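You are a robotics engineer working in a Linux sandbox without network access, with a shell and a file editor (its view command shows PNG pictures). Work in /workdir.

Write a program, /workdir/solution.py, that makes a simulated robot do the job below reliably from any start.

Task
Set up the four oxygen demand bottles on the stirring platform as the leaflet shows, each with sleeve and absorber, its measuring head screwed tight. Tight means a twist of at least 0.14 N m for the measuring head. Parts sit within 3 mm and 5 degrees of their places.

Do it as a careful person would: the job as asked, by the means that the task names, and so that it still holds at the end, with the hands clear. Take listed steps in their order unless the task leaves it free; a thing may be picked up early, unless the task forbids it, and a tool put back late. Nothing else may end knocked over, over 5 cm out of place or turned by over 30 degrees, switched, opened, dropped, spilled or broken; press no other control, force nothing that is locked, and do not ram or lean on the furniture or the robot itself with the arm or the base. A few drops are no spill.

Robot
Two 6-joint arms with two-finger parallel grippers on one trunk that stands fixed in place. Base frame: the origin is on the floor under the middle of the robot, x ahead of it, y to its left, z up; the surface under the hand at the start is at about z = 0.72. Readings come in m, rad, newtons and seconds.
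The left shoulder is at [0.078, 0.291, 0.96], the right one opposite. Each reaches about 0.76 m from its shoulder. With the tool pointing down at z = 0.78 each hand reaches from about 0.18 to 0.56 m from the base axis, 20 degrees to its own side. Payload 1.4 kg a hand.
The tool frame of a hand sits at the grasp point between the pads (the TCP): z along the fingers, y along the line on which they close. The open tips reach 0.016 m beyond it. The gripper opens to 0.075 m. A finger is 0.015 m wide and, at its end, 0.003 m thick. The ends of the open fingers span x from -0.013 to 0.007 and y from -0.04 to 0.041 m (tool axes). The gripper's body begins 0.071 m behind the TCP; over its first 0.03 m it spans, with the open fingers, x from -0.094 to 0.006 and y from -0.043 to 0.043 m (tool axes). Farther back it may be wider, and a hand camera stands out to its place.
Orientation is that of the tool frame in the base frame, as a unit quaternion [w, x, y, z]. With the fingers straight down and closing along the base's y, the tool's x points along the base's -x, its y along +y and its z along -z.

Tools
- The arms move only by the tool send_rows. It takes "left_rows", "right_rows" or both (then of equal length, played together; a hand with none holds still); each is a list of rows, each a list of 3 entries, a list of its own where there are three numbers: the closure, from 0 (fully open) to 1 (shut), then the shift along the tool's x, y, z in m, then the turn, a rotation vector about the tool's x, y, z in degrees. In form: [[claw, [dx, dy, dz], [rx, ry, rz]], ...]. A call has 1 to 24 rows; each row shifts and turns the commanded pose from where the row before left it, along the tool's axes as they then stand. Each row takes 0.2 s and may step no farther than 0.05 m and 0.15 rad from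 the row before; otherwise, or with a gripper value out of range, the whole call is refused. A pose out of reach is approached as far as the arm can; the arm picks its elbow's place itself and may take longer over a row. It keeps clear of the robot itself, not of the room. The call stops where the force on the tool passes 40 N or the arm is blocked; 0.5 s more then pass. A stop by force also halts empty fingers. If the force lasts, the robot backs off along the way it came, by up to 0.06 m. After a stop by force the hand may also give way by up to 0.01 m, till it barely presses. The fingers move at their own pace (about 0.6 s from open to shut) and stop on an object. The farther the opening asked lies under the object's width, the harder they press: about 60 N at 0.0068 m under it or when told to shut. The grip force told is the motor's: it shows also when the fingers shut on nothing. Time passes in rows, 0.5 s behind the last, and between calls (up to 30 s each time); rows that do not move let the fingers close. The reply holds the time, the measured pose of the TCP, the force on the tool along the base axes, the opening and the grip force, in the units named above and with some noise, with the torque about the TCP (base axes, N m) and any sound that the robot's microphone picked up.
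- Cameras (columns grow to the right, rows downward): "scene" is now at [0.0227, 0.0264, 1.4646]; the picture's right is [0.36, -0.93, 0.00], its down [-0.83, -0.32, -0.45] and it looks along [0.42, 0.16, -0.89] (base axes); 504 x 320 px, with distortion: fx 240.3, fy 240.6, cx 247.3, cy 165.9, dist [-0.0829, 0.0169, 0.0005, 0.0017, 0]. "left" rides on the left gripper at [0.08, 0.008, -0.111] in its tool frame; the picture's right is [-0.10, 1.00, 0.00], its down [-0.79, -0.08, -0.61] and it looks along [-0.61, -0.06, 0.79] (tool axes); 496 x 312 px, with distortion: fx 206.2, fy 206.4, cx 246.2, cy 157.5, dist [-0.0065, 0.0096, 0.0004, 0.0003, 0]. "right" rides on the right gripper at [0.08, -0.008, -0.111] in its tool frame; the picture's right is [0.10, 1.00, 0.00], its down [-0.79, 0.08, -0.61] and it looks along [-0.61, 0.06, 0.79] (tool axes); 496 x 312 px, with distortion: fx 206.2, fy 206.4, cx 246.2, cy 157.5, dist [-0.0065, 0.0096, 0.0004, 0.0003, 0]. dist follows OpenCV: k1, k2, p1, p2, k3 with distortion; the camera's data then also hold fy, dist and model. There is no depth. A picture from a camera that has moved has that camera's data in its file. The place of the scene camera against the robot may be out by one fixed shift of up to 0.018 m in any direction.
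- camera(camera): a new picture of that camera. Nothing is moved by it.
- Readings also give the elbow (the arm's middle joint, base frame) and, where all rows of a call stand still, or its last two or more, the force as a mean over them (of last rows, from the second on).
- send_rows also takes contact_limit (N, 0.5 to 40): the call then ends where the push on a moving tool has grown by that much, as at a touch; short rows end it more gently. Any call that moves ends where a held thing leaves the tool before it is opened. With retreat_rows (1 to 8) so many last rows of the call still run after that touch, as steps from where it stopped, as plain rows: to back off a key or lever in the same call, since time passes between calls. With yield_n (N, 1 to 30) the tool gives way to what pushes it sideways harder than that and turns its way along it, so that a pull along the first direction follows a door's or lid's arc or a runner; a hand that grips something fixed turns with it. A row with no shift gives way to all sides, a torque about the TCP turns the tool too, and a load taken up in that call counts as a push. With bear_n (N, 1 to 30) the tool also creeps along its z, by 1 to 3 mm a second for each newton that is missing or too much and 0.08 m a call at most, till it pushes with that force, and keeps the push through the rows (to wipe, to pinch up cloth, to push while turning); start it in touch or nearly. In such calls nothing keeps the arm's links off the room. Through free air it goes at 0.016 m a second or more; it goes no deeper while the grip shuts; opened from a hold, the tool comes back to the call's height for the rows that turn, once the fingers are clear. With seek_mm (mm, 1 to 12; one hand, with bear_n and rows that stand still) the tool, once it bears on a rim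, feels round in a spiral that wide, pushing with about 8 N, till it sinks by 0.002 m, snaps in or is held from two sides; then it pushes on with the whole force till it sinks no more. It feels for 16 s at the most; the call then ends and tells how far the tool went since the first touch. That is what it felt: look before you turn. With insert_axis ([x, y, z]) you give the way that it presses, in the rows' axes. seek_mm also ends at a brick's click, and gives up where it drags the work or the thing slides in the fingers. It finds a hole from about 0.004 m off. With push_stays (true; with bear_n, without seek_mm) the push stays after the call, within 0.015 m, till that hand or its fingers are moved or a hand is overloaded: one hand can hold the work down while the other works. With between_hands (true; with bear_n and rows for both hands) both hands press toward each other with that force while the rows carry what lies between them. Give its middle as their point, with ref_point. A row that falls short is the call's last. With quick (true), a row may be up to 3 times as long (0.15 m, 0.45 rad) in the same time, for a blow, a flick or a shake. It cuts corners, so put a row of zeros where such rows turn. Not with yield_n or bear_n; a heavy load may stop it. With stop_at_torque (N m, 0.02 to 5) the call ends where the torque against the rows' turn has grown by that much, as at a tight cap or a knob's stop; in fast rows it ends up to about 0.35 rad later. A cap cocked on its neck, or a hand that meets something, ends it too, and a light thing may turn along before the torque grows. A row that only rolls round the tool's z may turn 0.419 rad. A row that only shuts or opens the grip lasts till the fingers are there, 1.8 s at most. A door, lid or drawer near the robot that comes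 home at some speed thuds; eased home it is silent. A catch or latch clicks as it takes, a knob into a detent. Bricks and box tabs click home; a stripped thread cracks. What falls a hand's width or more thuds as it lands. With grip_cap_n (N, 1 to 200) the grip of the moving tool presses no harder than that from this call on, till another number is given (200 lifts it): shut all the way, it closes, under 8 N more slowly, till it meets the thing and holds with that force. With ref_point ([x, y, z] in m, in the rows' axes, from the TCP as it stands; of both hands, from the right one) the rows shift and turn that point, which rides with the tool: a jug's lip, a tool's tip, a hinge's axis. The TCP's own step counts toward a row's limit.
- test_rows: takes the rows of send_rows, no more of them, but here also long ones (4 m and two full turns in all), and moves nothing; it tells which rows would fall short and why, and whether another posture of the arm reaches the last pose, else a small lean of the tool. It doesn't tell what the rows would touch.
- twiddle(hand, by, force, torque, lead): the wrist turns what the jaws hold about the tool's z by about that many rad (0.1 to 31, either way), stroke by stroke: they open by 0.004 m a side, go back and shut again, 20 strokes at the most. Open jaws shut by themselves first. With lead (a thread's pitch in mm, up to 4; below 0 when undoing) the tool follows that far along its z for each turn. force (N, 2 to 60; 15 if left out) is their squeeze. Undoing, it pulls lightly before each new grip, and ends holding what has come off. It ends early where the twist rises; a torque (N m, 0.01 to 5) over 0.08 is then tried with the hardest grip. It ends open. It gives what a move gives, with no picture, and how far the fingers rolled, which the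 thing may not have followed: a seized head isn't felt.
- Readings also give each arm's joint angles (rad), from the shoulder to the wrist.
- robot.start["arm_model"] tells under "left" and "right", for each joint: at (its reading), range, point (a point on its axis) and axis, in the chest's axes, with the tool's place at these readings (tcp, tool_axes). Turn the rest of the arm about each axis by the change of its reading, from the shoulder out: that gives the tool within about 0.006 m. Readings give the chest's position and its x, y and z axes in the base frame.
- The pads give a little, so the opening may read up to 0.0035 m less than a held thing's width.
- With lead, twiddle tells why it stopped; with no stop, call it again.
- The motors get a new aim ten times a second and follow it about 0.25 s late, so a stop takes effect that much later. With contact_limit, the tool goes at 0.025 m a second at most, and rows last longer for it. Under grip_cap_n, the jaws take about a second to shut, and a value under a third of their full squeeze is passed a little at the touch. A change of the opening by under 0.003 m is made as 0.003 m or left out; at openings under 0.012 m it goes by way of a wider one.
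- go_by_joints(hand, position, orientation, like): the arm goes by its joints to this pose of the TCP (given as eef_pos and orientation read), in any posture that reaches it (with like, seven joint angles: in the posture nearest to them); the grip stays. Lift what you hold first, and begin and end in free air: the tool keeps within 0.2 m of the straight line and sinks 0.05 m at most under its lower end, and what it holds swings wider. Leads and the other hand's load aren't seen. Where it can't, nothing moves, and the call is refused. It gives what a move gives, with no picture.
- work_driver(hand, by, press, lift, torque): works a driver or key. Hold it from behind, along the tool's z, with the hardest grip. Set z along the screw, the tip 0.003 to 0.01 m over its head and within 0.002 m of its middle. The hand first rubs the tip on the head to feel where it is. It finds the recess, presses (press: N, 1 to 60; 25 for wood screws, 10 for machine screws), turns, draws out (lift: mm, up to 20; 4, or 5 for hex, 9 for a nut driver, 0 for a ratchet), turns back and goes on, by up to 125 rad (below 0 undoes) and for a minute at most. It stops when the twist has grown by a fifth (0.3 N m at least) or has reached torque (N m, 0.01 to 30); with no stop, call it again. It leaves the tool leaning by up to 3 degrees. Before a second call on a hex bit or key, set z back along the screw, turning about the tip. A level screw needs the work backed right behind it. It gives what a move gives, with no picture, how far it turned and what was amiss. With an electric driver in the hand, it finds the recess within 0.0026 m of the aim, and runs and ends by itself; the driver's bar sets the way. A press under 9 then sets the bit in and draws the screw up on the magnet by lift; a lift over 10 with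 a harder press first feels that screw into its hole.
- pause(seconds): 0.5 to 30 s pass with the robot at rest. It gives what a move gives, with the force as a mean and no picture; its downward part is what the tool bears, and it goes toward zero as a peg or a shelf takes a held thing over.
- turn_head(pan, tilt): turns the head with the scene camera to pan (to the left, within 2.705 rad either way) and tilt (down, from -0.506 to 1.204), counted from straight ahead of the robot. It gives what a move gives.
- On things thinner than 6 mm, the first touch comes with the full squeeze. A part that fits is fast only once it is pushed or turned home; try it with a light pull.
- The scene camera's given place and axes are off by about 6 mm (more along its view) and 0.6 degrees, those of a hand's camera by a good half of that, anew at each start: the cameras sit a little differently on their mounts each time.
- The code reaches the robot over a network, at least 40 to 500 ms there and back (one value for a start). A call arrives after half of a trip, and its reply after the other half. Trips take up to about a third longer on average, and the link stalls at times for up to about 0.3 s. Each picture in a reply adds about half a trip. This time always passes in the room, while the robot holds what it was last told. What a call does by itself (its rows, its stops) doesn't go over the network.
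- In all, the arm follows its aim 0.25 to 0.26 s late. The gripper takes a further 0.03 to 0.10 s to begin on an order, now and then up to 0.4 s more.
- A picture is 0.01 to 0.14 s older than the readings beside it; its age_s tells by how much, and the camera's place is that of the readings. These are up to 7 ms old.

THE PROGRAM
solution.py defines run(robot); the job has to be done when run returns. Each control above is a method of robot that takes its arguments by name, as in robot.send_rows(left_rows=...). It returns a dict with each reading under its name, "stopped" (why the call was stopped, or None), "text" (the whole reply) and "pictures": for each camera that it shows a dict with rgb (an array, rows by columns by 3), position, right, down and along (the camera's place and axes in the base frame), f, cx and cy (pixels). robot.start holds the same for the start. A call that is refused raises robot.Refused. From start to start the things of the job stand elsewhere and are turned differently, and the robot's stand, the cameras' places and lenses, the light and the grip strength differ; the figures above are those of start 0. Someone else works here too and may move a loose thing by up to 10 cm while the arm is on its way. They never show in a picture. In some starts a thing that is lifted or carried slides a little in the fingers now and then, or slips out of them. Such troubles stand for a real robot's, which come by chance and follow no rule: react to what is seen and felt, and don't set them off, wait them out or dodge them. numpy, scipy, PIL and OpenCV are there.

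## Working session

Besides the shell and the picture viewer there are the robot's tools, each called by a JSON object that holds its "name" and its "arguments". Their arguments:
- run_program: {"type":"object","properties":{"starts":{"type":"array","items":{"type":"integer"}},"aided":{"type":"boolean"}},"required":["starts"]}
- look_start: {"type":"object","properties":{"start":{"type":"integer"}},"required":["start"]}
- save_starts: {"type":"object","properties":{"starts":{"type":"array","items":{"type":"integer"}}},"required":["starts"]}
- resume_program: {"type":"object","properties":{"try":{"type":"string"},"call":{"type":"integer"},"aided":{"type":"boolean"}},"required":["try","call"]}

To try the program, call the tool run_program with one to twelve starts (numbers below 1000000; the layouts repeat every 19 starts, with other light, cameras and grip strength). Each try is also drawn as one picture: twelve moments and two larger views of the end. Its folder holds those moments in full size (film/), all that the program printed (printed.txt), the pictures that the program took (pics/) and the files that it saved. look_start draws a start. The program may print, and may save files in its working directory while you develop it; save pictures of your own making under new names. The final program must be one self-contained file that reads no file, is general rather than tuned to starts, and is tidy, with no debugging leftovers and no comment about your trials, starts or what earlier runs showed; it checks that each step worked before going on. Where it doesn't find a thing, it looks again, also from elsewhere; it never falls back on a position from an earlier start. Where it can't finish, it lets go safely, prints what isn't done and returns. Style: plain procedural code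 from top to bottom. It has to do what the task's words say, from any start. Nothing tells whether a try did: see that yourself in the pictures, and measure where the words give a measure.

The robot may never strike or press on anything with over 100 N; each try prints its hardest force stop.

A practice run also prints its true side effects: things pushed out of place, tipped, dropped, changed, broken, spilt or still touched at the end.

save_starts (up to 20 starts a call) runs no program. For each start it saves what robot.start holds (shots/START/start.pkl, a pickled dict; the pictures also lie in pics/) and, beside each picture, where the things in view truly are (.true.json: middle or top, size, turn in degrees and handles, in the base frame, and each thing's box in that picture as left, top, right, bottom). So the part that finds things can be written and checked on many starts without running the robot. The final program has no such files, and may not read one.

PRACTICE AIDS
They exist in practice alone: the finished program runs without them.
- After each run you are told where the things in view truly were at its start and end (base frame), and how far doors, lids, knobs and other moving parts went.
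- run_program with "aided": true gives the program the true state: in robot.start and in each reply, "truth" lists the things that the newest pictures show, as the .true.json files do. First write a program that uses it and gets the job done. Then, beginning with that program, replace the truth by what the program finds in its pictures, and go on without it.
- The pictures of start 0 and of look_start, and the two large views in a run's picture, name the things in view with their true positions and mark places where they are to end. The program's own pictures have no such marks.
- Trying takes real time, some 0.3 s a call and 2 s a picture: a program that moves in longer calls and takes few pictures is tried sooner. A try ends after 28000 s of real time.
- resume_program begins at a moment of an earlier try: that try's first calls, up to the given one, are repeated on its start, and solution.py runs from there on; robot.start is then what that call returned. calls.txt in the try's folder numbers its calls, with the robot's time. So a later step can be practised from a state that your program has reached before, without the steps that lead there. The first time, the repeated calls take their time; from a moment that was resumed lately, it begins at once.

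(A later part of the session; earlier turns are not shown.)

{"name": "run_program", "arguments": {"starts": [5719,5720,5721,5722,5723,5725,5727,5728,5729,5735,5736,5737], "aided": true}}

```text
start 5719: the program ran to its end; ended at 2138 s after 1303 calls; force stops 0; side effects: none; picture: runs/046_start5719/film.png
truly, at the start (base frame, m): stirring platform middle [0.564, 0.13, 0.741], turned -86.0 degrees; oxygen demand bottle middle [0.642, 0.442, 0.782], turned 9.0 degrees; rubber sleeve middle [0.463, 0.381, 0.743], turned -30.0 degrees; absorber capsule middle [0.38, 0.062, 0.752], turned -62.0 degrees; oxygen demand bottle middle [0.633, 0.61, 0.782], turned 112.0 degrees; rubber sleeve middle [0.517, 0.396, 0.743], turned -96.0 degrees; absorber capsule middle [0.399, 0.025, 0.752], turned -62.0 degrees; oxygen demand bottle middle [0.502, 0.515, 0.782], turned -10.0 degrees; rubber sleeve middle [0.608, 0.364, 0.743], turned -72.0 degrees; absorber capsule middle [0.419, -0.012, 0.752], turned -62.0 degrees; oxygen demand bottle middle [0.364, 0.433, 0.782], turned 98.0 degrees; rubber sleeve middle [0.486, -0.123, 0.743], turned 152.0 degrees; absorber capsule middle [0.438, -0.049, 0.752], turned -62.0 degrees; measuring head middle [0.31, -0.121, 0.747], turned 170.0 degrees; measuring head middle [0.362, -0.212, 0.747], turned -86.0 degrees; measuring head middle [0.757, -0.218, 0.747], turned 129.0 degrees
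truly, at the end (base frame, m): stirring platform middle [0.564, 0.129, 0.741], turned -86.0 degrees; oxygen demand bottle middle [0.574, -0.002, 0.81], turned -126.0 degrees; oxygen demand bottle middle [0.555, 0.26, 0.81], turned -36.0 degrees; oxygen demand bottle middle [0.56, 0.173, 0.81], turned 146.0 degrees; oxygen demand bottle middle [0.567, 0.085, 0.81], turned -26.0 degrees; measuring head middle [0.555, 0.26, 0.886], turned 142.0 degrees; measuring head middle [0.56, 0.173, 0.886], turned 141.0 degrees; measuring head middle [0.567, 0.085, 0.886], turned 135.0 degrees; measuring head middle [0.574, -0.002, 0.886], turned 148.0 degrees
Done: four bottles set up, with their heads tight.
calls 1303 cpu 50

start 5720: the program ran to its end; ended at 2078 s after 1243 calls; force stops 0; side effects: none; picture: runs/046_start5720/film.png
truly, at the start (base frame, m): stirring platform middle [0.452, 0.236, 0.741], turned -96.0 degrees; oxygen demand bottle middle [0.588, 0.207, 0.782], turned 88.0 degrees; rubber sleeve middle [0.247, 0.451, 0.743], turned 159.0 degrees; absorber capsule middle [0.324, 0.146, 0.752], turned -90.0 degrees; oxygen demand bottle middle [0.507, 0.679, 0.782], turned 178.0 degrees; rubber sleeve middle [0.332, 0.608, 0.743], turned -163.0 degrees; absorber capsule middle [0.324, 0.104, 0.752], turned -90.0 degrees; oxygen demand bottle middle [0.435, 0.584, 0.782], turned 16.0 degrees; rubber sleeve middle [0.486, 0.512, 0.743], turned 64.0 degrees; absorber capsule middle [0.323, 0.062, 0.752], turned -90.0 degrees; oxygen demand bottle middle [0.577, 0.543, 0.782], turned -159.0 degrees; rubber sleeve middle [0.323, 0.547, 0.743], turned -12.0 degrees; absorber capsule middle [0.323, 0.02, 0.752], turned -90.0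 degrees; measuring head middle [0.597, -0.028, 0.747], turned 31.0 degrees; measuring head middle [0.468, -0.037, 0.747], turned -41.0 degrees; measuring head middle [0.489, -0.197, 0.747], turned -15.0 degrees
truly, at the end (base frame, m): stirring platform middle [0.452, 0.236, 0.741], turned -96.0 degrees; oxygen demand bottle middle [0.44, 0.105, 0.81], turned -61.0 degrees; oxygen demand bottle middle [0.457, 0.279, 0.81], turned 121.0 degrees; oxygen demand bottle middle [0.466, 0.367, 0.81], turned -107.0 degrees; oxygen demand bottle middle [0.448, 0.192, 0.81], turned -18.0 degrees; measuring head middle [0.448, 0.192, 0.886], turned -70.0 degrees; measuring head middle [0.457, 0.279, 0.886], turned 39.0 degrees; measuring head middle [0.44, 0.105, 0.886], turned -102.0 degrees; measuring head middle [0.466, 0.367, 0.886], turned 150.0 degrees; sleeve holder middle [0.318, 0.35, 0.731], turned -90.0 degrees
Not done: the head at [0.45 0.37] is not known to be tight
calls 1243 cpu 52

start 5721: the program ran to its end; ended at 1166 s after 667 calls; force stops 0; side effects: none; picture: runs/046_start5721/film.png
truly, at the start (base frame, m): stirring platform middle [0.613, 0.06, 0.741], turned -105.0 degrees; oxygen demand bottle middle [0.356, 0.366, 0.782], turned -92.0 degrees; rubber sleeve middle [0.699, 0.316, 0.743], turned -42.0 degrees; absorber capsule middle [0.459, 0.005, 0.752], turned -120.0 degrees; oxygen demand bottle middle [0.742, 0.401, 0.782], turned 26.0 degrees; rubber sleeve middle [0.567, 0.334, 0.743], turned 141.0 degrees; absorber capsule middle [0.438, -0.031, 0.752], turned -120.0 degrees; oxygen demand bottle middle [0.443, 0.517, 0.782], turned 34.0 degrees; rubber sleeve middle [0.444, 0.403, 0.743], turned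 122.0 degrees; absorber capsule middle [0.416, -0.067, 0.752], turned -120.0 degrees; oxygen demand bottle middle [0.779, 0.504, 0.782], turned -79.0 degrees; rubber sleeve middle [0.477, 0.071, 0.743], turned -2.0 degrees; absorber capsule middle [0.395, -0.104, 0.752], turned -120.0 degrees; measuring head middle [0.54, -0.211, 0.747], turned 61.0 degrees; measuring head middle [0.719, -0.226, 0.747], turned -2.0 degrees; measuring head middle [0.418, -0.24, 0.747], turned 163.0 degrees
truly, at the end (base frame, m): stirring platform middle [0.613, 0.06, 0.741], turned -105.0 degrees; oxygen demand bottle middle [0.602, 0.018, 0.81], turned 154.0 degrees; absorber capsule middle [0.359, 0.225, 0.726], turned 67.0 degrees; oxygen demand bottle middle [0.624, 0.101, 0.81], turned -40.0 degrees; rubber sleeve middle [0.623, 0.101, 0.862], turned 130.0 degrees; absorber capsule middle [0.438, -0.031, 0.752], turned -120.0 degrees; oxygen demand bottle middle [0.579, -0.068, 0.81], turned -23.0 degrees; rubber sleeve middle [0.602, 0.018, 0.862], turned 81.0 degrees; absorber capsule middle [0.417, -0.067, 0.752], turned -121.0 degrees; rubber sleeve middle [0.58, -0.068, 0.862], turned -28.0 degrees; absorber capsule middle [0.395, -0.104, 0.752], turned -121.0 degrees; measuring head middle [0.54, -0.211, 0.747], turned 61.0 degrees; measuring head middle [0.719, -0.226, 0.747], turned -2.0 degrees; measuring head middle [0.418, -0.24, 0.747], turned 163.0 degrees; measuring head middle [0.429, -0.373, 0.747], turned -30.0 degrees; sleeve holder middle [0.407, 0.203, 0.731], turned -89.0 degrees
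recover b15 224; search ['bottle'] 230; recover a19 569; search ['absorber'] 574; recover a21 631; recover a21 647; recover a21 661; ^^^^^^^^^^
  File "solution.py", line 2298, in outer
    return inner(*a, **k)
  File "solution.py", line 1967, in carry_out
    recover(part, hand)
    ~~~~~~~^^^^^^^^^^^^
  File "solution.py", line 2297, in outer
    note(*a, **k)
    ~~~~^^^^^^^^^
  File "solution.py", line 2327, in too_many
    raise SystemError('gave up')
SystemError: gave up

calls 667 cpu 48

start 5722: the program ran to its end; ended at 2303 s after 1351 calls; force stops 0; side effects: none; picture: runs/046_start5722/film.png
truly, at the start (base frame, m): stirring platform middle [0.521, 0.054, 0.741], turned -91.0 degrees; oxygen demand bottle middle [0.694, 0.385, 0.782], turned -129.0 degrees; rubber sleeve middle [0.363, 0.016, 0.743], turned -117.0 degrees; absorber capsule middle [0.4, -0.059, 0.752], turned -109.0 degrees; oxygen demand bottle middle [0.476, 0.333, 0.782], turned 84.0 degrees; rubber sleeve middle [0.545, 0.458, 0.743], turned -144.0 degrees; absorber capsule middle [0.386, -0.099, 0.752], turned -109.0 degrees; oxygen demand bottle middle [0.46, 0.432, 0.782], turned 119.0 degrees; rubber sleeve middle [0.422, 0.01, 0.743], turned 90.0 degrees; absorber capsule middle [0.372, -0.138, 0.752], turned -109.0 degrees; oxygen demand bottle middle [0.66, 0.127, 0.782], turned 75.0 degrees; rubber sleeve middle [0.298, -0.102, 0.743], turned 77.0 degrees; absorber capsule middle [0.359, -0.178, 0.752], turned -109.0 degrees; measuring head middle [0.396, -0.297, 0.747], turned 153.0 degrees; measuring head middle [0.542, -0.209, 0.747], turned 75.0 degrees; measuring head middle [0.716, -0.278, 0.747], turned 68.0 degrees
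truly, at the end (base frame, m): stirring platform middle [0.521, 0.054, 0.741], turned -91.0 degrees; oxygen demand bottle middle [0.521, 0.009, 0.81], turned 59.0 degrees; oxygen demand bottle middle [0.524, 0.186, 0.81], turned -49.0 degrees; oxygen demand bottle middle [0.522, 0.097, 0.81], turned -76.0 degrees; oxygen demand bottle middle [0.519, -0.078, 0.81], turned -43.0 degrees; measuring head middle [0.524, 0.186, 0.886], turned 110.0 degrees; measuring head middle [0.519, -0.078, 0.886], turned -16.0 degrees; measuring head middle [0.521, 0.009, 0.886], turned 32.0 degrees; measuring head middle [0.522, 0.097, 0.886], turned -8.0 degrees; yellow stopcock middle [0.365, 0.775, 0.749], turned -90.0 degrees
recover b15 75; search ['bottle'] 81; Done: four bottles set up, with their heads tight.
calls 1351 cpu 57

start 5723: the program ran to its end; ended at 1922 s after 1148 calls; force stops 0; side effects: none; picture: runs/046_start5723/film.png
truly, at the start (base frame, m): stirring platform middle [0.402, 0.016, 0.741], turned -93.0 degrees; oxygen demand bottle middle [0.498, 0.282, 0.782], turned 104.0 degrees; rubber sleeve middle [0.36, 0.258, 0.743], turned 88.0 degrees; absorber capsule middle [0.299, -0.019, 0.752], turned -94.0 degrees; oxygen demand bottle middle [0.579, 0.451, 0.782], turned 118.0 degrees; rubber sleeve middle [0.275, 0.105, 0.743], turned 81.0 degrees; absorber capsule middle [0.296, -0.061, 0.752], turned -94.0 degrees; oxygen demand bottle middle [0.247, 0.349, 0.782], turned -10.0 degrees; rubber sleeve middle [0.315, 0.311, 0.743], turned 94.0 degrees; absorber capsule middle [0.293, -0.103, 0.752], turned -94.0 degrees; oxygen demand bottle middle [0.428, 0.463, 0.782], turned -169.0 degrees; rubber sleeve middle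 [0.206, -0.138, 0.743], turned 103.0 degrees; absorber capsule middle [0.29, -0.145, 0.752], turned -94.0 degrees; measuring head middle [0.472, -0.32, 0.747], turned 107.0 degrees; measuring head middle [0.349, -0.381, 0.747], turned 80.0 degrees; measuring head middle [0.541, -0.217, 0.747], turned 146.0 degrees
truly, at the end (base frame, m): stirring platform middle [0.402, 0.016, 0.741], turned -93.0 degrees; oxygen demand bottle middle [0.396, -0.116, 0.81], turned -75.0 degrees; oxygen demand bottle middle [0.403, 0.059, 0.81], turned -88.0 degrees; oxygen demand bottle middle [0.408, 0.147, 0.81], turned -136.0 degrees; oxygen demand bottle middle [0.4, -0.028, 0.81], turned 25.0 degrees; measuring head middle [0.408, 0.147, 0.886], turned 27.0 degrees; measuring head middle [0.403, 0.059, 0.886], turned 31.0 degrees; measuring head middle [0.396, -0.116, 0.886], turned 60.0 degrees; measuring head middle [0.4, -0.028, 0.886], turned 171.0 degrees; yellow stopcock middle [0.265, 0.725, 0.749], turned -90.0 degrees; purple stopcock middle [0.265, 0.765, 0.749], turned -90.0 degrees; green cartridge middle [0.363, 0.705, 0.763], turned -90.0 degrees; orange cartridge middle [0.363, 0.745, 0.763], turned -90.0 degrees; blue cartridge middle [0.363, 0.785, 0.763], turned -90.0 degrees; tap holder middle [0.268, 0.825, 0.729], turned -90.0 degrees
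Done: four bottles set up, with their heads tight.
calls 1148 cpu 56

start 5725: the program ran to its end; ended at 2410 s after 1361 calls; force stops 0; side effects: none; picture: runs/046_start5725/film.png
truly, at the start (base frame, m): stirring platform middle [0.521, 0.107, 0.741], turned -88.0 degrees; oxygen demand bottle middle [0.726, 0.361, 0.782], turned -145.0 degrees; rubber sleeve middle [0.426, 0.222, 0.743], turned -97.0 degrees; absorber capsule middle [0.389, 0.054, 0.752], turned -90.0 degrees; oxygen demand bottle middle [0.59, 0.388, 0.782], turned -170.0 degrees; rubber sleeve middle [0.421, 0.164, 0.743], turned -2.0 degrees; absorber capsule middle [0.389, 0.012, 0.752], turned -90.0 degrees; oxygen demand bottle middle [0.689, 0.459, 0.782], turned 6.0 degrees; rubber sleeve middle [0.321, 0.025, 0.743], turned 52.0 degrees; absorber capsule middle [0.389, -0.03, 0.752], turned -90.0 degrees; oxygen demand bottle middle [0.345, 0.402, 0.782], turned 75.0 degrees; rubber sleeve middle [0.483, 0.448, 0.743], turned 57.0 degrees; absorber capsule middle [0.389, -0.072, 0.752], turned -90.0 degrees; measuring head middle [0.505, -0.152, 0.747], turned 78.0 degrees; measuring head middle [0.667, -0.196, 0.747], turned -52.0 degrees; measuring head middle [0.423, -0.244, 0.747], turned -133.0 degrees
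truly, at the end (base frame, m): stirring platform middle [0.521, 0.107, 0.741], turned -88.0 degrees; oxygen demand bottle middle [0.517, 0.238, 0.81], turned 105.0 degrees; oxygen demand bottle middle [0.527, -0.024, 0.81], turned 63.0 degrees; oxygen demand bottle middle [0.521, 0.149, 0.81], turned -179.0 degrees; oxygen demand bottle middle [0.524, 0.062, 0.81], turned -85.0 degrees; measuring head middle [0.521, 0.149, 0.886], turned -55.0 degrees; measuring head middle [0.524, 0.062, 0.886], turned -106.0 degrees; measuring head middle [0.517, 0.238, 0.886], turned -157.0 degrees; measuring head middle [0.527, -0.024, 0.886], turned -113.0 degrees
Done: four bottles set up, with their heads tight.
calls 1361 cpu 54

start 5727: the program ran to its end; ended at 2291 s after 1311 calls; force stops 0; side effects: none; picture: runs/046_start5727/film.png
truly, at the start (base frame, m): stirring platform middle [0.468, 0.123, 0.741], turned -96.0 degrees; oxygen demand bottle middle [0.619, 0.537, 0.782], turned 85.0 degrees; rubber sleeve middle [0.186, 0.319, 0.743], turned -147.0 degrees; absorber capsule middle [0.267, 0.006, 0.752], turned -99.0 degrees; oxygen demand bottle middle [0.278, 0.601, 0.782], turned -4.0 degrees; rubber sleeve middle [0.353, 0.284, 0.743], turned 146.0 degrees; absorber capsule middle [0.261, -0.036, 0.752], turned -99.0 degrees; oxygen demand bottle middle [0.462, 0.464, 0.782], turned 50.0 degrees; rubber sleeve middle [0.359, 0.225, 0.743], turned 106.0 degrees; absorber capsule middle [0.254, -0.077, 0.752], turned -99.0 degrees; oxygen demand bottle middle [0.343, 0.387, 0.782], turned -179.0 degrees; rubber sleeve middle [0.276, 0.44, 0.743], turned -100.0 degrees; absorber capsule middle [0.248, -0.119, 0.752], turned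 -99.0 degrees; measuring head middle [0.449, -0.215, 0.747], turned 176.0 degrees; measuring head middle [0.27, -0.238, 0.747], turned -94.0 degrees; measuring head middle [0.424, -0.321, 0.747], turned -46.0 degrees
truly, at the end (base frame, m): stirring platform middle [0.468, 0.123, 0.741], turned -96.0 degrees; oxygen demand bottle middle [0.482, 0.254, 0.81], turned 3.0 degrees; oxygen demand bottle middle [0.464, 0.079, 0.81], turned 114.0 degrees; oxygen demand bottle middle [0.473, 0.166, 0.81], turned -156.0 degrees; oxygen demand bottle middle [0.454, -0.009, 0.81], turned -6.0 degrees; measuring head middle [0.464, 0.079, 0.886], turned 96.0 degrees; measuring head middle [0.482, 0.254, 0.886], turned -35.0 degrees; measuring head middle [0.473, 0.166, 0.886], turned -117.0 degrees; measuring head middle [0.454, -0.009, 0.886], turned 155.0 degrees; sleeve holder middle [0.268, 0.25, 0.731], turned -90.0 degrees; yellow stopcock middle [0.265, 0.825, 0.749], turned -90.0 degrees
Done: four bottles set up, with their heads tight.
calls 1311 cpu 55

start 5728: the program ran to its end; ended at 556 s after 416 calls; force stops 0; side effects: none; picture: runs/046_start5728/film.png
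truly, at the start (base frame, m): stirring platform middle [0.62, 0.016, 0.741], turned -90.0 degrees; oxygen demand bottle middle [0.598, 0.288, 0.782], turned 90.0 degrees; rubber sleeve middle [0.612, 0.511, 0.743], turned 19.0 degrees; absorber capsule middle [0.468, 0.015, 0.752], turned -122.0 degrees; oxygen demand bottle middle [0.739, 0.485, 0.782], turned 141.0 degrees; rubber sleeve middle [0.36, 0.322, 0.743], turned -94.0 degrees; absorber capsule middle [0.446, -0.021, 0.752], turned -122.0 degrees; oxygen demand bottle middle [0.535, 0.438, 0.782], turned 57.0 degrees; rubber sleeve middle [0.491, 0.198, 0.743], turned -114.0 degrees; absorber capsule middle [0.424, -0.056, 0.752], turned -122.0 degrees; oxygen demand bottle middle [0.403, 0.455, 0.782], turned -128.0 degrees; rubber sleeve middle [0.347, 0.105, 0.743], turned -17.0 degrees; absorber capsule middle [0.401, -0.092, 0.752], turned -122.0 degrees; measuring head middle [0.753, -0.347, 0.747], turned -35.0 degrees; measuring head middle [0.396, -0.164, 0.747], turned 170.0 degrees; measuring head middle [0.632, -0.316, 0.747], turned -176.0 degrees
truly, at the end (base frame, m): stirring platform middle [0.62, 0.016, 0.741], turned -90.0 degrees; oxygen demand bottle middle [0.657, 0.367, 0.748], turned 154.0 degrees; absorber capsule middle [0.468, 0.015, 0.752], turned -122.0 degrees; oxygen demand bottle middle [0.742, 0.487, 0.782], turned 140.0 degrees; rubber sleeve middle [0.36, 0.322, 0.743], turned -94.0 degrees; absorber capsule middle [0.446, -0.021, 0.752], turned -122.0 degrees; oxygen demand bottle middle [0.537, 0.438, 0.782], turned 60.0 degrees; rubber sleeve middle [0.491, 0.198, 0.743], turned -114.0 degrees; absorber capsule middle [0.424, -0.056, 0.752], turned -122.0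 degrees; oxygen demand bottle middle [0.403, 0.455, 0.782], turned -128.0 degrees; rubber sleeve middle [0.347, 0.105, 0.743], turned -17.0 degrees; absorber capsule middle [0.401, -0.092, 0.752], turned -122.0 degrees; measuring head middle [0.753, -0.347, 0.747], turned -35.0 degrees; measuring head middle [0.396, -0.164, 0.747], turned 170.0 degrees; measuring head middle [0.632, -0.316, 0.747], turned -176.0 degrees; measuring head middle [0.561, -0.226, 0.747], turned 68.0 degrees
recover b14 235; recover b14 271; recover b14 273; recover b14 275; recover b14 290; ^^^^^^^^^^
  File "solution.py", line 2298, in outer
    return inner(*a, **k)
  File "solution.py", line 1967, in carry_out
    recover(part, hand)
    ~~~~~~~^^^^^^^^^^^^
  File "solution.py", line 2297, in outer
    note(*a, **k)
    ~~~~^^^^^^^^^
  File "solution.py", line 2327, in too_many
    raise SystemError('gave up')
SystemError: gave up

calls 416 cpu 20

start 5729: the program ran to its end; ended at 2148 s after 1325 calls; force stops 0; side effects: none; picture: runs/046_start5729/film.png
truly, at the start (base frame, m): stirring platform middle [0.443, 0.04, 0.741], turned -92.0 degrees; oxygen demand bottle middle [0.369, 0.332, 0.782], turned -76.0 degrees; rubber sleeve middle [0.234, 0.378, 0.743], turned 138.0 degrees; absorber capsule middle [0.268, 0.003, 0.752], turned -90.0 degrees; oxygen demand bottle middle [0.61, 0.333, 0.782], turned -166.0 degrees; rubber sleeve middle [0.227, 0.482, 0.743], turned 39.0 degrees; absorber capsule middle [0.268, -0.039, 0.752], turned -90.0 degrees; oxygen demand bottle middle [0.374, 0.518, 0.782], turned -97.0 degrees; rubber sleeve middle [0.292, 0.061, 0.743], turned 124.0 degrees; absorber capsule middle [0.268, -0.081, 0.752],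 turned -90.0 degrees; oxygen demand bottle middle [0.486, 0.456, 0.782], turned 51.0 degrees; rubber sleeve middle [0.238, -0.223, 0.743], turned 163.0 degrees; absorber capsule middle [0.268, -0.123, 0.752], turned -90.0 degrees; measuring head middle [0.386, -0.195, 0.747], turned -80.0 degrees; measuring head middle [0.544, -0.24, 0.747], turned 35.0 degrees; measuring head middle [0.363, -0.354, 0.747], turned 88.0 degrees
truly, at the end (base frame, m): stirring platform middle [0.443, 0.04, 0.741], turned -92.0 degrees; oxygen demand bottle middle [0.437, -0.093, 0.81], turned 98.0 degrees; oxygen demand bottle middle [0.448, 0.171, 0.81], turned 31.0 degrees; oxygen demand bottle middle [0.441, -0.005, 0.81], turned 33.0 degrees; oxygen demand bottle middle [0.444, 0.083, 0.81], turned -166.0 degrees; measuring head middle [0.441, -0.005, 0.886], turned 143.0 degrees; measuring head middle [0.448, 0.171, 0.886], turned -65.0 degrees; measuring head middle [0.444, 0.083, 0.886], turned 28.0 degrees; measuring head middle [0.437, -0.093, 0.886], turned 165.0 degrees; yellow stopcock middle [0.265, 0.775, 0.749], turned -90.0 degrees; purple stopcock middle [0.265, 0.815, 0.749], turned -90.0 degrees; green cartridge middle [0.363, 0.755, 0.763], turned -90.0 degrees
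recover h4 522; search ['head'] 539; Done: four bottles set up, with their heads tight.
calls 1325 cpu 61

start 5735: the program ran to its end; ended at 2246 s after 1319 calls; force stops 0; side effects: none; picture: runs/046_start5735/film.png
truly, at the start (base frame, m): stirring platform middle [0.481, -0.009, 0.741], turned 75.0 degrees; oxygen demand bottle middle [0.545, 0.344, 0.782], turned 169.0 degrees; rubber sleeve middle [0.254, 0.144, 0.743], turned 138.0 degrees; absorber capsule middle [0.315, 0.067, 0.752], turned -86.0 degrees; oxygen demand bottle middle [0.396, 0.243, 0.782], turned 76.0 degrees; rubber sleeve middle [0.385, 0.35, 0.743], turned -151.0 degrees; absorber capsule middle [0.317, 0.025, 0.752], turned -86.0 degrees; oxygen demand bottle middle [0.463, 0.473, 0.782], turned 139.0 degrees; rubber sleeve middle [0.352, 0.41, 0.743], turned -81.0 degrees; absorber capsule middle [0.32, -0.017, 0.752], turned -86.0 degrees; oxygen demand bottle middle [0.497, 0.564, 0.782], turned 80.0 degrees; rubber sleeve middle [0.575, 0.251, 0.743], turned -88.0 degrees; absorber capsule middle [0.323, -0.059, 0.752], turned -86.0 degrees; measuring head middle [0.313, -0.336, 0.747], turned 166.0 degrees; measuring head middle [0.305, -0.253, 0.747], turned 151.0 degrees; measuring head middle [0.714, -0.195, 0.747], turned -129.0 degrees
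truly, at the end (base frame, m): stirring platform middle [0.481, -0.009, 0.741], turned 75.0 degrees; oxygen demand bottle middle [0.448, -0.137, 0.81], turned 42.0 degrees; oxygen demand bottle middle [0.471, -0.052, 0.81], turned -113.0 degrees; oxygen demand bottle middle [0.493, 0.033, 0.81], turned -92.0 degrees; oxygen demand bottle middle [0.516, 0.117, 0.81], turned -148.0 degrees; measuring head middle [0.471, -0.052, 0.886], turned 129.0 degrees; measuring head middle [0.516, 0.117, 0.886], turned 63.0 degrees; measuring head middle [0.493, 0.033, 0.886], turned 131.0 degrees; measuring head middle [0.448, -0.137, 0.886], turned -104.0 degrees; sleeve holder middle [0.316, 0.248, 0.731], turned -92.0 degrees
recover s9 274; search ['sleeve'] 280; recover s20 348; Done: four bottles set up, with their heads tight.
calls 1319 cpu 84

start 5736: the program ran to its end; ended at 1977 s after 1240 calls; force stops 0; side effects: none; picture: runs/046_start5736/film.png
truly, at the start (base frame, m): stirring platform middle [0.426, 0.115, 0.741], turned -90.0 degrees; oxygen demand bottle middle [0.359, 0.423, 0.782], turned 116.0 degrees; rubber sleeve middle [0.347, 0.338, 0.743], turned -25.0 degrees; absorber capsule middle [0.267, 0.109, 0.752], turned -87.0 degrees; oxygen demand bottle middle [0.24, 0.451, 0.782], turned 58.0 degrees; rubber sleeve middle [0.206, 0.07, 0.743], turned -18.0 degrees; absorber capsule middle [0.269, 0.067, 0.752], turned -87.0 degrees; oxygen demand bottle middle [0.436, 0.62, 0.782], turned 88.0 degrees; rubber sleeve middle [0.334, -0.165, 0.743], turned -49.0 degrees; absorber capsule middle [0.271, 0.025, 0.752], turned -87.0 degrees; oxygen demand bottle middle [0.5, 0.403, 0.782], turned -61.0 degrees;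 rubber sleeve middle [0.334, 0.168, 0.743], turned -82.0 degrees; absorber capsule middle [0.273, -0.017, 0.752], turned -87.0 degrees; measuring head middle [0.522, -0.123, 0.747], turned -62.0 degrees; measuring head middle [0.411, -0.143, 0.747], turned 154.0 degrees; measuring head middle [0.381, -0.274, 0.747], turned 8.0 degrees
truly, at the end (base frame, m): stirring platform middle [0.426, 0.115, 0.741], turned -90.0 degrees; oxygen demand bottle middle [0.428, 0.07, 0.81], turned -48.0 degrees; oxygen demand bottle middle [0.428, -0.018, 0.81], turned -178.0 degrees; oxygen demand bottle middle [0.426, 0.157, 0.81], turned -135.0 degrees; oxygen demand bottle middle [0.427, 0.246, 0.81], turned 112.0 degrees; measuring head middle [0.428, 0.07, 0.886], turned -93.0 degrees; measuring head middle [0.426, 0.157, 0.886], turned 59.0 degrees; measuring head middle [0.428, -0.018, 0.886], turned -60.0 degrees; measuring head middle [0.427, 0.246, 0.886], turned -96.0 degrees
Done: four bottles set up, with their heads tight.
calls 1240 cpu 57

start 5737: the program ran to its end; ended at 2096 s after 1249 calls; force stops 0; side effects: none; picture: runs/046_start5737/film.png
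truly, at the start (base frame, m): stirring platform middle [0.488, 0.252, 0.741], turned 125.0 degrees; oxygen demand bottle middle [0.208, 0.467, 0.782], turned -148.0 degrees; rubber sleeve middle [0.238, 0.345, 0.743], turned 73.0 degrees; absorber capsule middle [0.34, 0.024, 0.752], turned -20.0 degrees; oxygen demand bottle middle [0.301, 0.419, 0.782], turned 47.0 degrees; rubber sleeve middle [0.227, 0.282, 0.743], turned 121.0 degrees; absorber capsule middle [0.38, 0.009, 0.752], turned -20.0 degrees; oxygen demand bottle middle [0.278, 0.544, 0.782], turned 70.0 degrees; rubber sleeve middle [0.447, 0.08, 0.743], turned -117.0 degrees; absorber capsule middle [0.419, -0.006, 0.752], turned -20.0 degrees; rubber sleeve middle [0.194, 0.17, 0.743], turned 106.0 degrees; absorber capsule middle [0.459, -0.02, 0.752], turned -20.0 degrees; measuring head middle [0.524, -0.122, 0.747], turned -95.0 degrees; measuring head middle [0.629, -0.144, 0.747], turned 23.0 degrees; measuring head middle [0.698, 0.003, 0.747], turned 96.0 degrees; measuring head middle [0.787, -0.111, 0.747], turned 117.0 degrees
truly, at the end (base frame, m): stirring platform middle [0.488, 0.252, 0.741], turned 125.0 degrees; oxygen demand bottle middle [0.414, 0.36, 0.81], turned 108.0 degrees; oxygen demand bottle middle [0.463, 0.287, 0.81], turned -162.0 degrees; oxygen demand bottle middle [0.514, 0.216, 0.81], turned -102.0 degrees; oxygen demand bottle middle [0.564, 0.144, 0.81], turned -42.0 degrees; measuring head middle [0.463, 0.287, 0.886], turned 142.0 degrees; measuring head middle [0.514, 0.216, 0.886], turned -84.0 degrees; measuring head middle [0.414, 0.36, 0.886], turned -31.0 degrees; measuring head middle [0.564, 0.144, 0.886], turned 89.0 degrees; manifold lid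 middle [-0.037, 0.791, 0.736], turned -47.0 degrees; cartridge holder middle [-0.136, 0.72, 0.736], turned -45.0 degrees
Done: four bottles set up, with their heads tight.
calls 1249 cpu 54
```

```bash
cd /workdir; grep -v "look\|let_go" runs/046_start5728/dev.txt | sed -n '20,90p' | cut -c1-190
```

```text
#26 new a19 [0.4725 0.0125 0.727 ]
#26 CARRY b14 [0.7458 0.4831 0.7199] r3 left [ 64.  23. -37.] 0.7
#39 close_in True left b14 [-0.4, 0.1, -3.7]
#41 take True b14 open 0.0552 55.8
#59 line_up True b14 err [-1.6, -0.2, 0.2] in hand [-3.1, -0.5, -72.1] [-0.3  1.2] open 0.0552 TRUE  dz -1.2 tilt 1
#77 line_up True b14 err [0.3, -0.1, 0.0] in hand [-4.8, -0.6, -71.9] [-0.4  2.1] open 0.0552 TRUE  dz -2.0 tilt 2
#80 lower False [6.9, -3.0, 7.2]
#93 line_up True b14 err [1.7, -0.9, 1.9] in hand [-3.4, -0.8, -71.6] [-0.4  1.7] open 0.0552 TRUE  dz -2.8 tilt 3
#103 line_up True b14 err [-0.6, 0.2, -0.2] in hand [-4.6, -0.8, -71.4] [-0.5  2.4] open 0.0552 TRUE  dz -1.8 tilt 2
#106 lower False [6.5, -3.5, 7.3]
#136 line_up True b14 err [-1.4, -0.7, -0.5] in hand [-11.2, -0.7, -71.1] [-0.4  7.9] open 0.055 TRUE  dz -1.5 tilt 2
#147 line_up True b14 err [-0.3, -0.3, -0.7] in hand [-13.3, -0.7, -70.6] [-0.4  9.2] open 0.055 TRUE  dz -3.3 tilt 4
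#150 lower False [7.2, -4.7, 7.4]
#170 line_up True b14 err [-1.4, 0.8, 0.2] in hand [-11.7, -0.7, -70.8] [-0.2  8.8] open 0.055 TRUE  dz -1.3 tilt 1
#176 line_up True b14 err [-0.1, 0.9, -0.1] in hand [-12.5, -0.6, -70.7] [-0.2  9.2] open 0.055 TRUE  dz -3.0 tilt 2
#179 lower False [7.7, -4.6, 7.1]
#227 line_up False b14 err [3.1, -0.4, 9.5] in hand [-24.3, -0.6, -69.0] [-0.3 19.3] open 0.0547 TRUE  dz -1.3 tilt 2
#230 lower False [18.5, 3.6, 38.5]
#232 >> ["left hand out of reach, approached as far as the arm can: row 1 (row 1: the arm can't take that pose from this posture; short by 0.0 m and 0.052 rad)", 'the left forearm leant on s
#235 RECOVER b14
#235 CARRY b14 [0.7481 0.4866 0.72  ] r3 left [ 68.  23. -13.] 1.7
#271 close_in False left b14 [5.4, 1.7, 91.3]
#271 take False b14 open 0.0747 0.1
#271 RECOVER b14
#271 CARRY b14 [0.7469 0.4841 0.7203] r3 left [ 64.  15. -53.] 2.9
#273 >> ['left hand out of reach, approached as far as the arm can: row 1 (row 1: the arm is stretched; short by 0.003 m and 0.035 rad)']
#273 TRAVEL FAILED left [0.7469 0.4848 0.8773] [0.7539 0.4848 0.899 ]
#273 close_in False left b14 [7.0, 0.1, 101.7]
#273 take False b14 open 0.0747 0.1
#273 RECOVER b14
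#273 CARRY b14 [0.7469 0.4841 0.7203] r3 left [ 68.  39. -13.] 3.7
#275 >> ['left hand out of reach, approached as far as the arm can: row 1 (row 1: the arm is stretched; short by 0.004 m and 0.035 rad)']
#275 TRAVEL FAILED left [0.7469 0.4848 0.8773] [0.7527 0.484  0.9004]
#275 close_in False left b14 [5.8, -0.7, 103.1]
#275 take False b14 open 0.0747 0.0
#275 RECOVER b14
#275 CARRY b14 [0.7469 0.4841 0.7203] r3 left [ 68.  15. -13.] 5.0
#290 close_in False left b14 [-8.7, -2.7, 60.7]
#290 take False b14 open 0.0747 0.0
#290 RECOVER b14
#290 CARRY b14 [0.7465 0.484  0.7205] r3 left [ 68.  39. -13.] 5.8
#303 close_in True left b14 [-3.8, -0.6, -4.3]
#305 take True b14 open 0.0545 56.1
#306 >> ['left hand out of reach, approached as far as the arm can: row 4 (row 4: the arm is stretched; short by 0.024 m and 0.0 rad)']
#306 TRAVEL FAILED left [ 0.6177 -0.1212  0.8552] [0.7406 0.482  0.9191]
#314 >> ['left hand out of reach, approached as far as the arm can: row 5 (row 5: the arm would meet the other arm; short by 0.006 m and 0.0 rad)']
#324 line_up False b14 err [34.1, 78.9, 22.6] in hand [1.8, -0.6, -72.5] [-0.6 -1.6] open 0.0545 TRUE  dz -1.6 tilt 2
#326 >> ['left hand out of reach, approached as far as the arm can: row 2 (row 2: the arm would meet the other arm; short by 0.004 m and 0.017 rad)']
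#336 line_up False b14 err [34.9, 79.2, 24.1] in hand [2.3, -0.9, -72.6] [-0.8 -2.3] open 0.0545 TRUE  dz -1.0 tilt 3
#338 >> ['left hand out of reach, approached as far as the arm can: row 2 (row 2: the arm would meet the other arm; short by 0.006 m and 0.017 rad)']
#348 line_up False b14 err [32.7, 79.3, 26.8] in hand [1.7, -1.0, -72.6] [-0.8 -1.4] open 0.0545 TRUE  dz -2.8 tilt 3
#350 >> ['left hand out of reach, approached as far as the arm can: row 2 (row 2: the arm would meet the other arm; short by 0.003 m and 0.017 rad)']
#360 line_up False b14 err [29.8, 78.2, 26.6] in hand [0.9, -1.0, -72.6] [-0.9 -0.8] open 0.0545 TRUE  dz -3.5 tilt 4
#365 >> ['left hand out of reach, approached as far as the arm can: row 5 (row 5: the arm is stretched; short by 0.01 m and 0.0 rad)']
#365 TRAVEL FAILED left [0.7459 0.4849 0.8431] [ 0.6418 -0.0402  0.941 ]
#410 line_up False b14 err [-15.4, -3.5, -10.7] in hand [-2.1, -1.0, -71.4] [-1.   1.7] open 0.0538 TRUE  dz -0.8 tilt 2
#411 lower True [-2.5, -2.1, 3.8]
```

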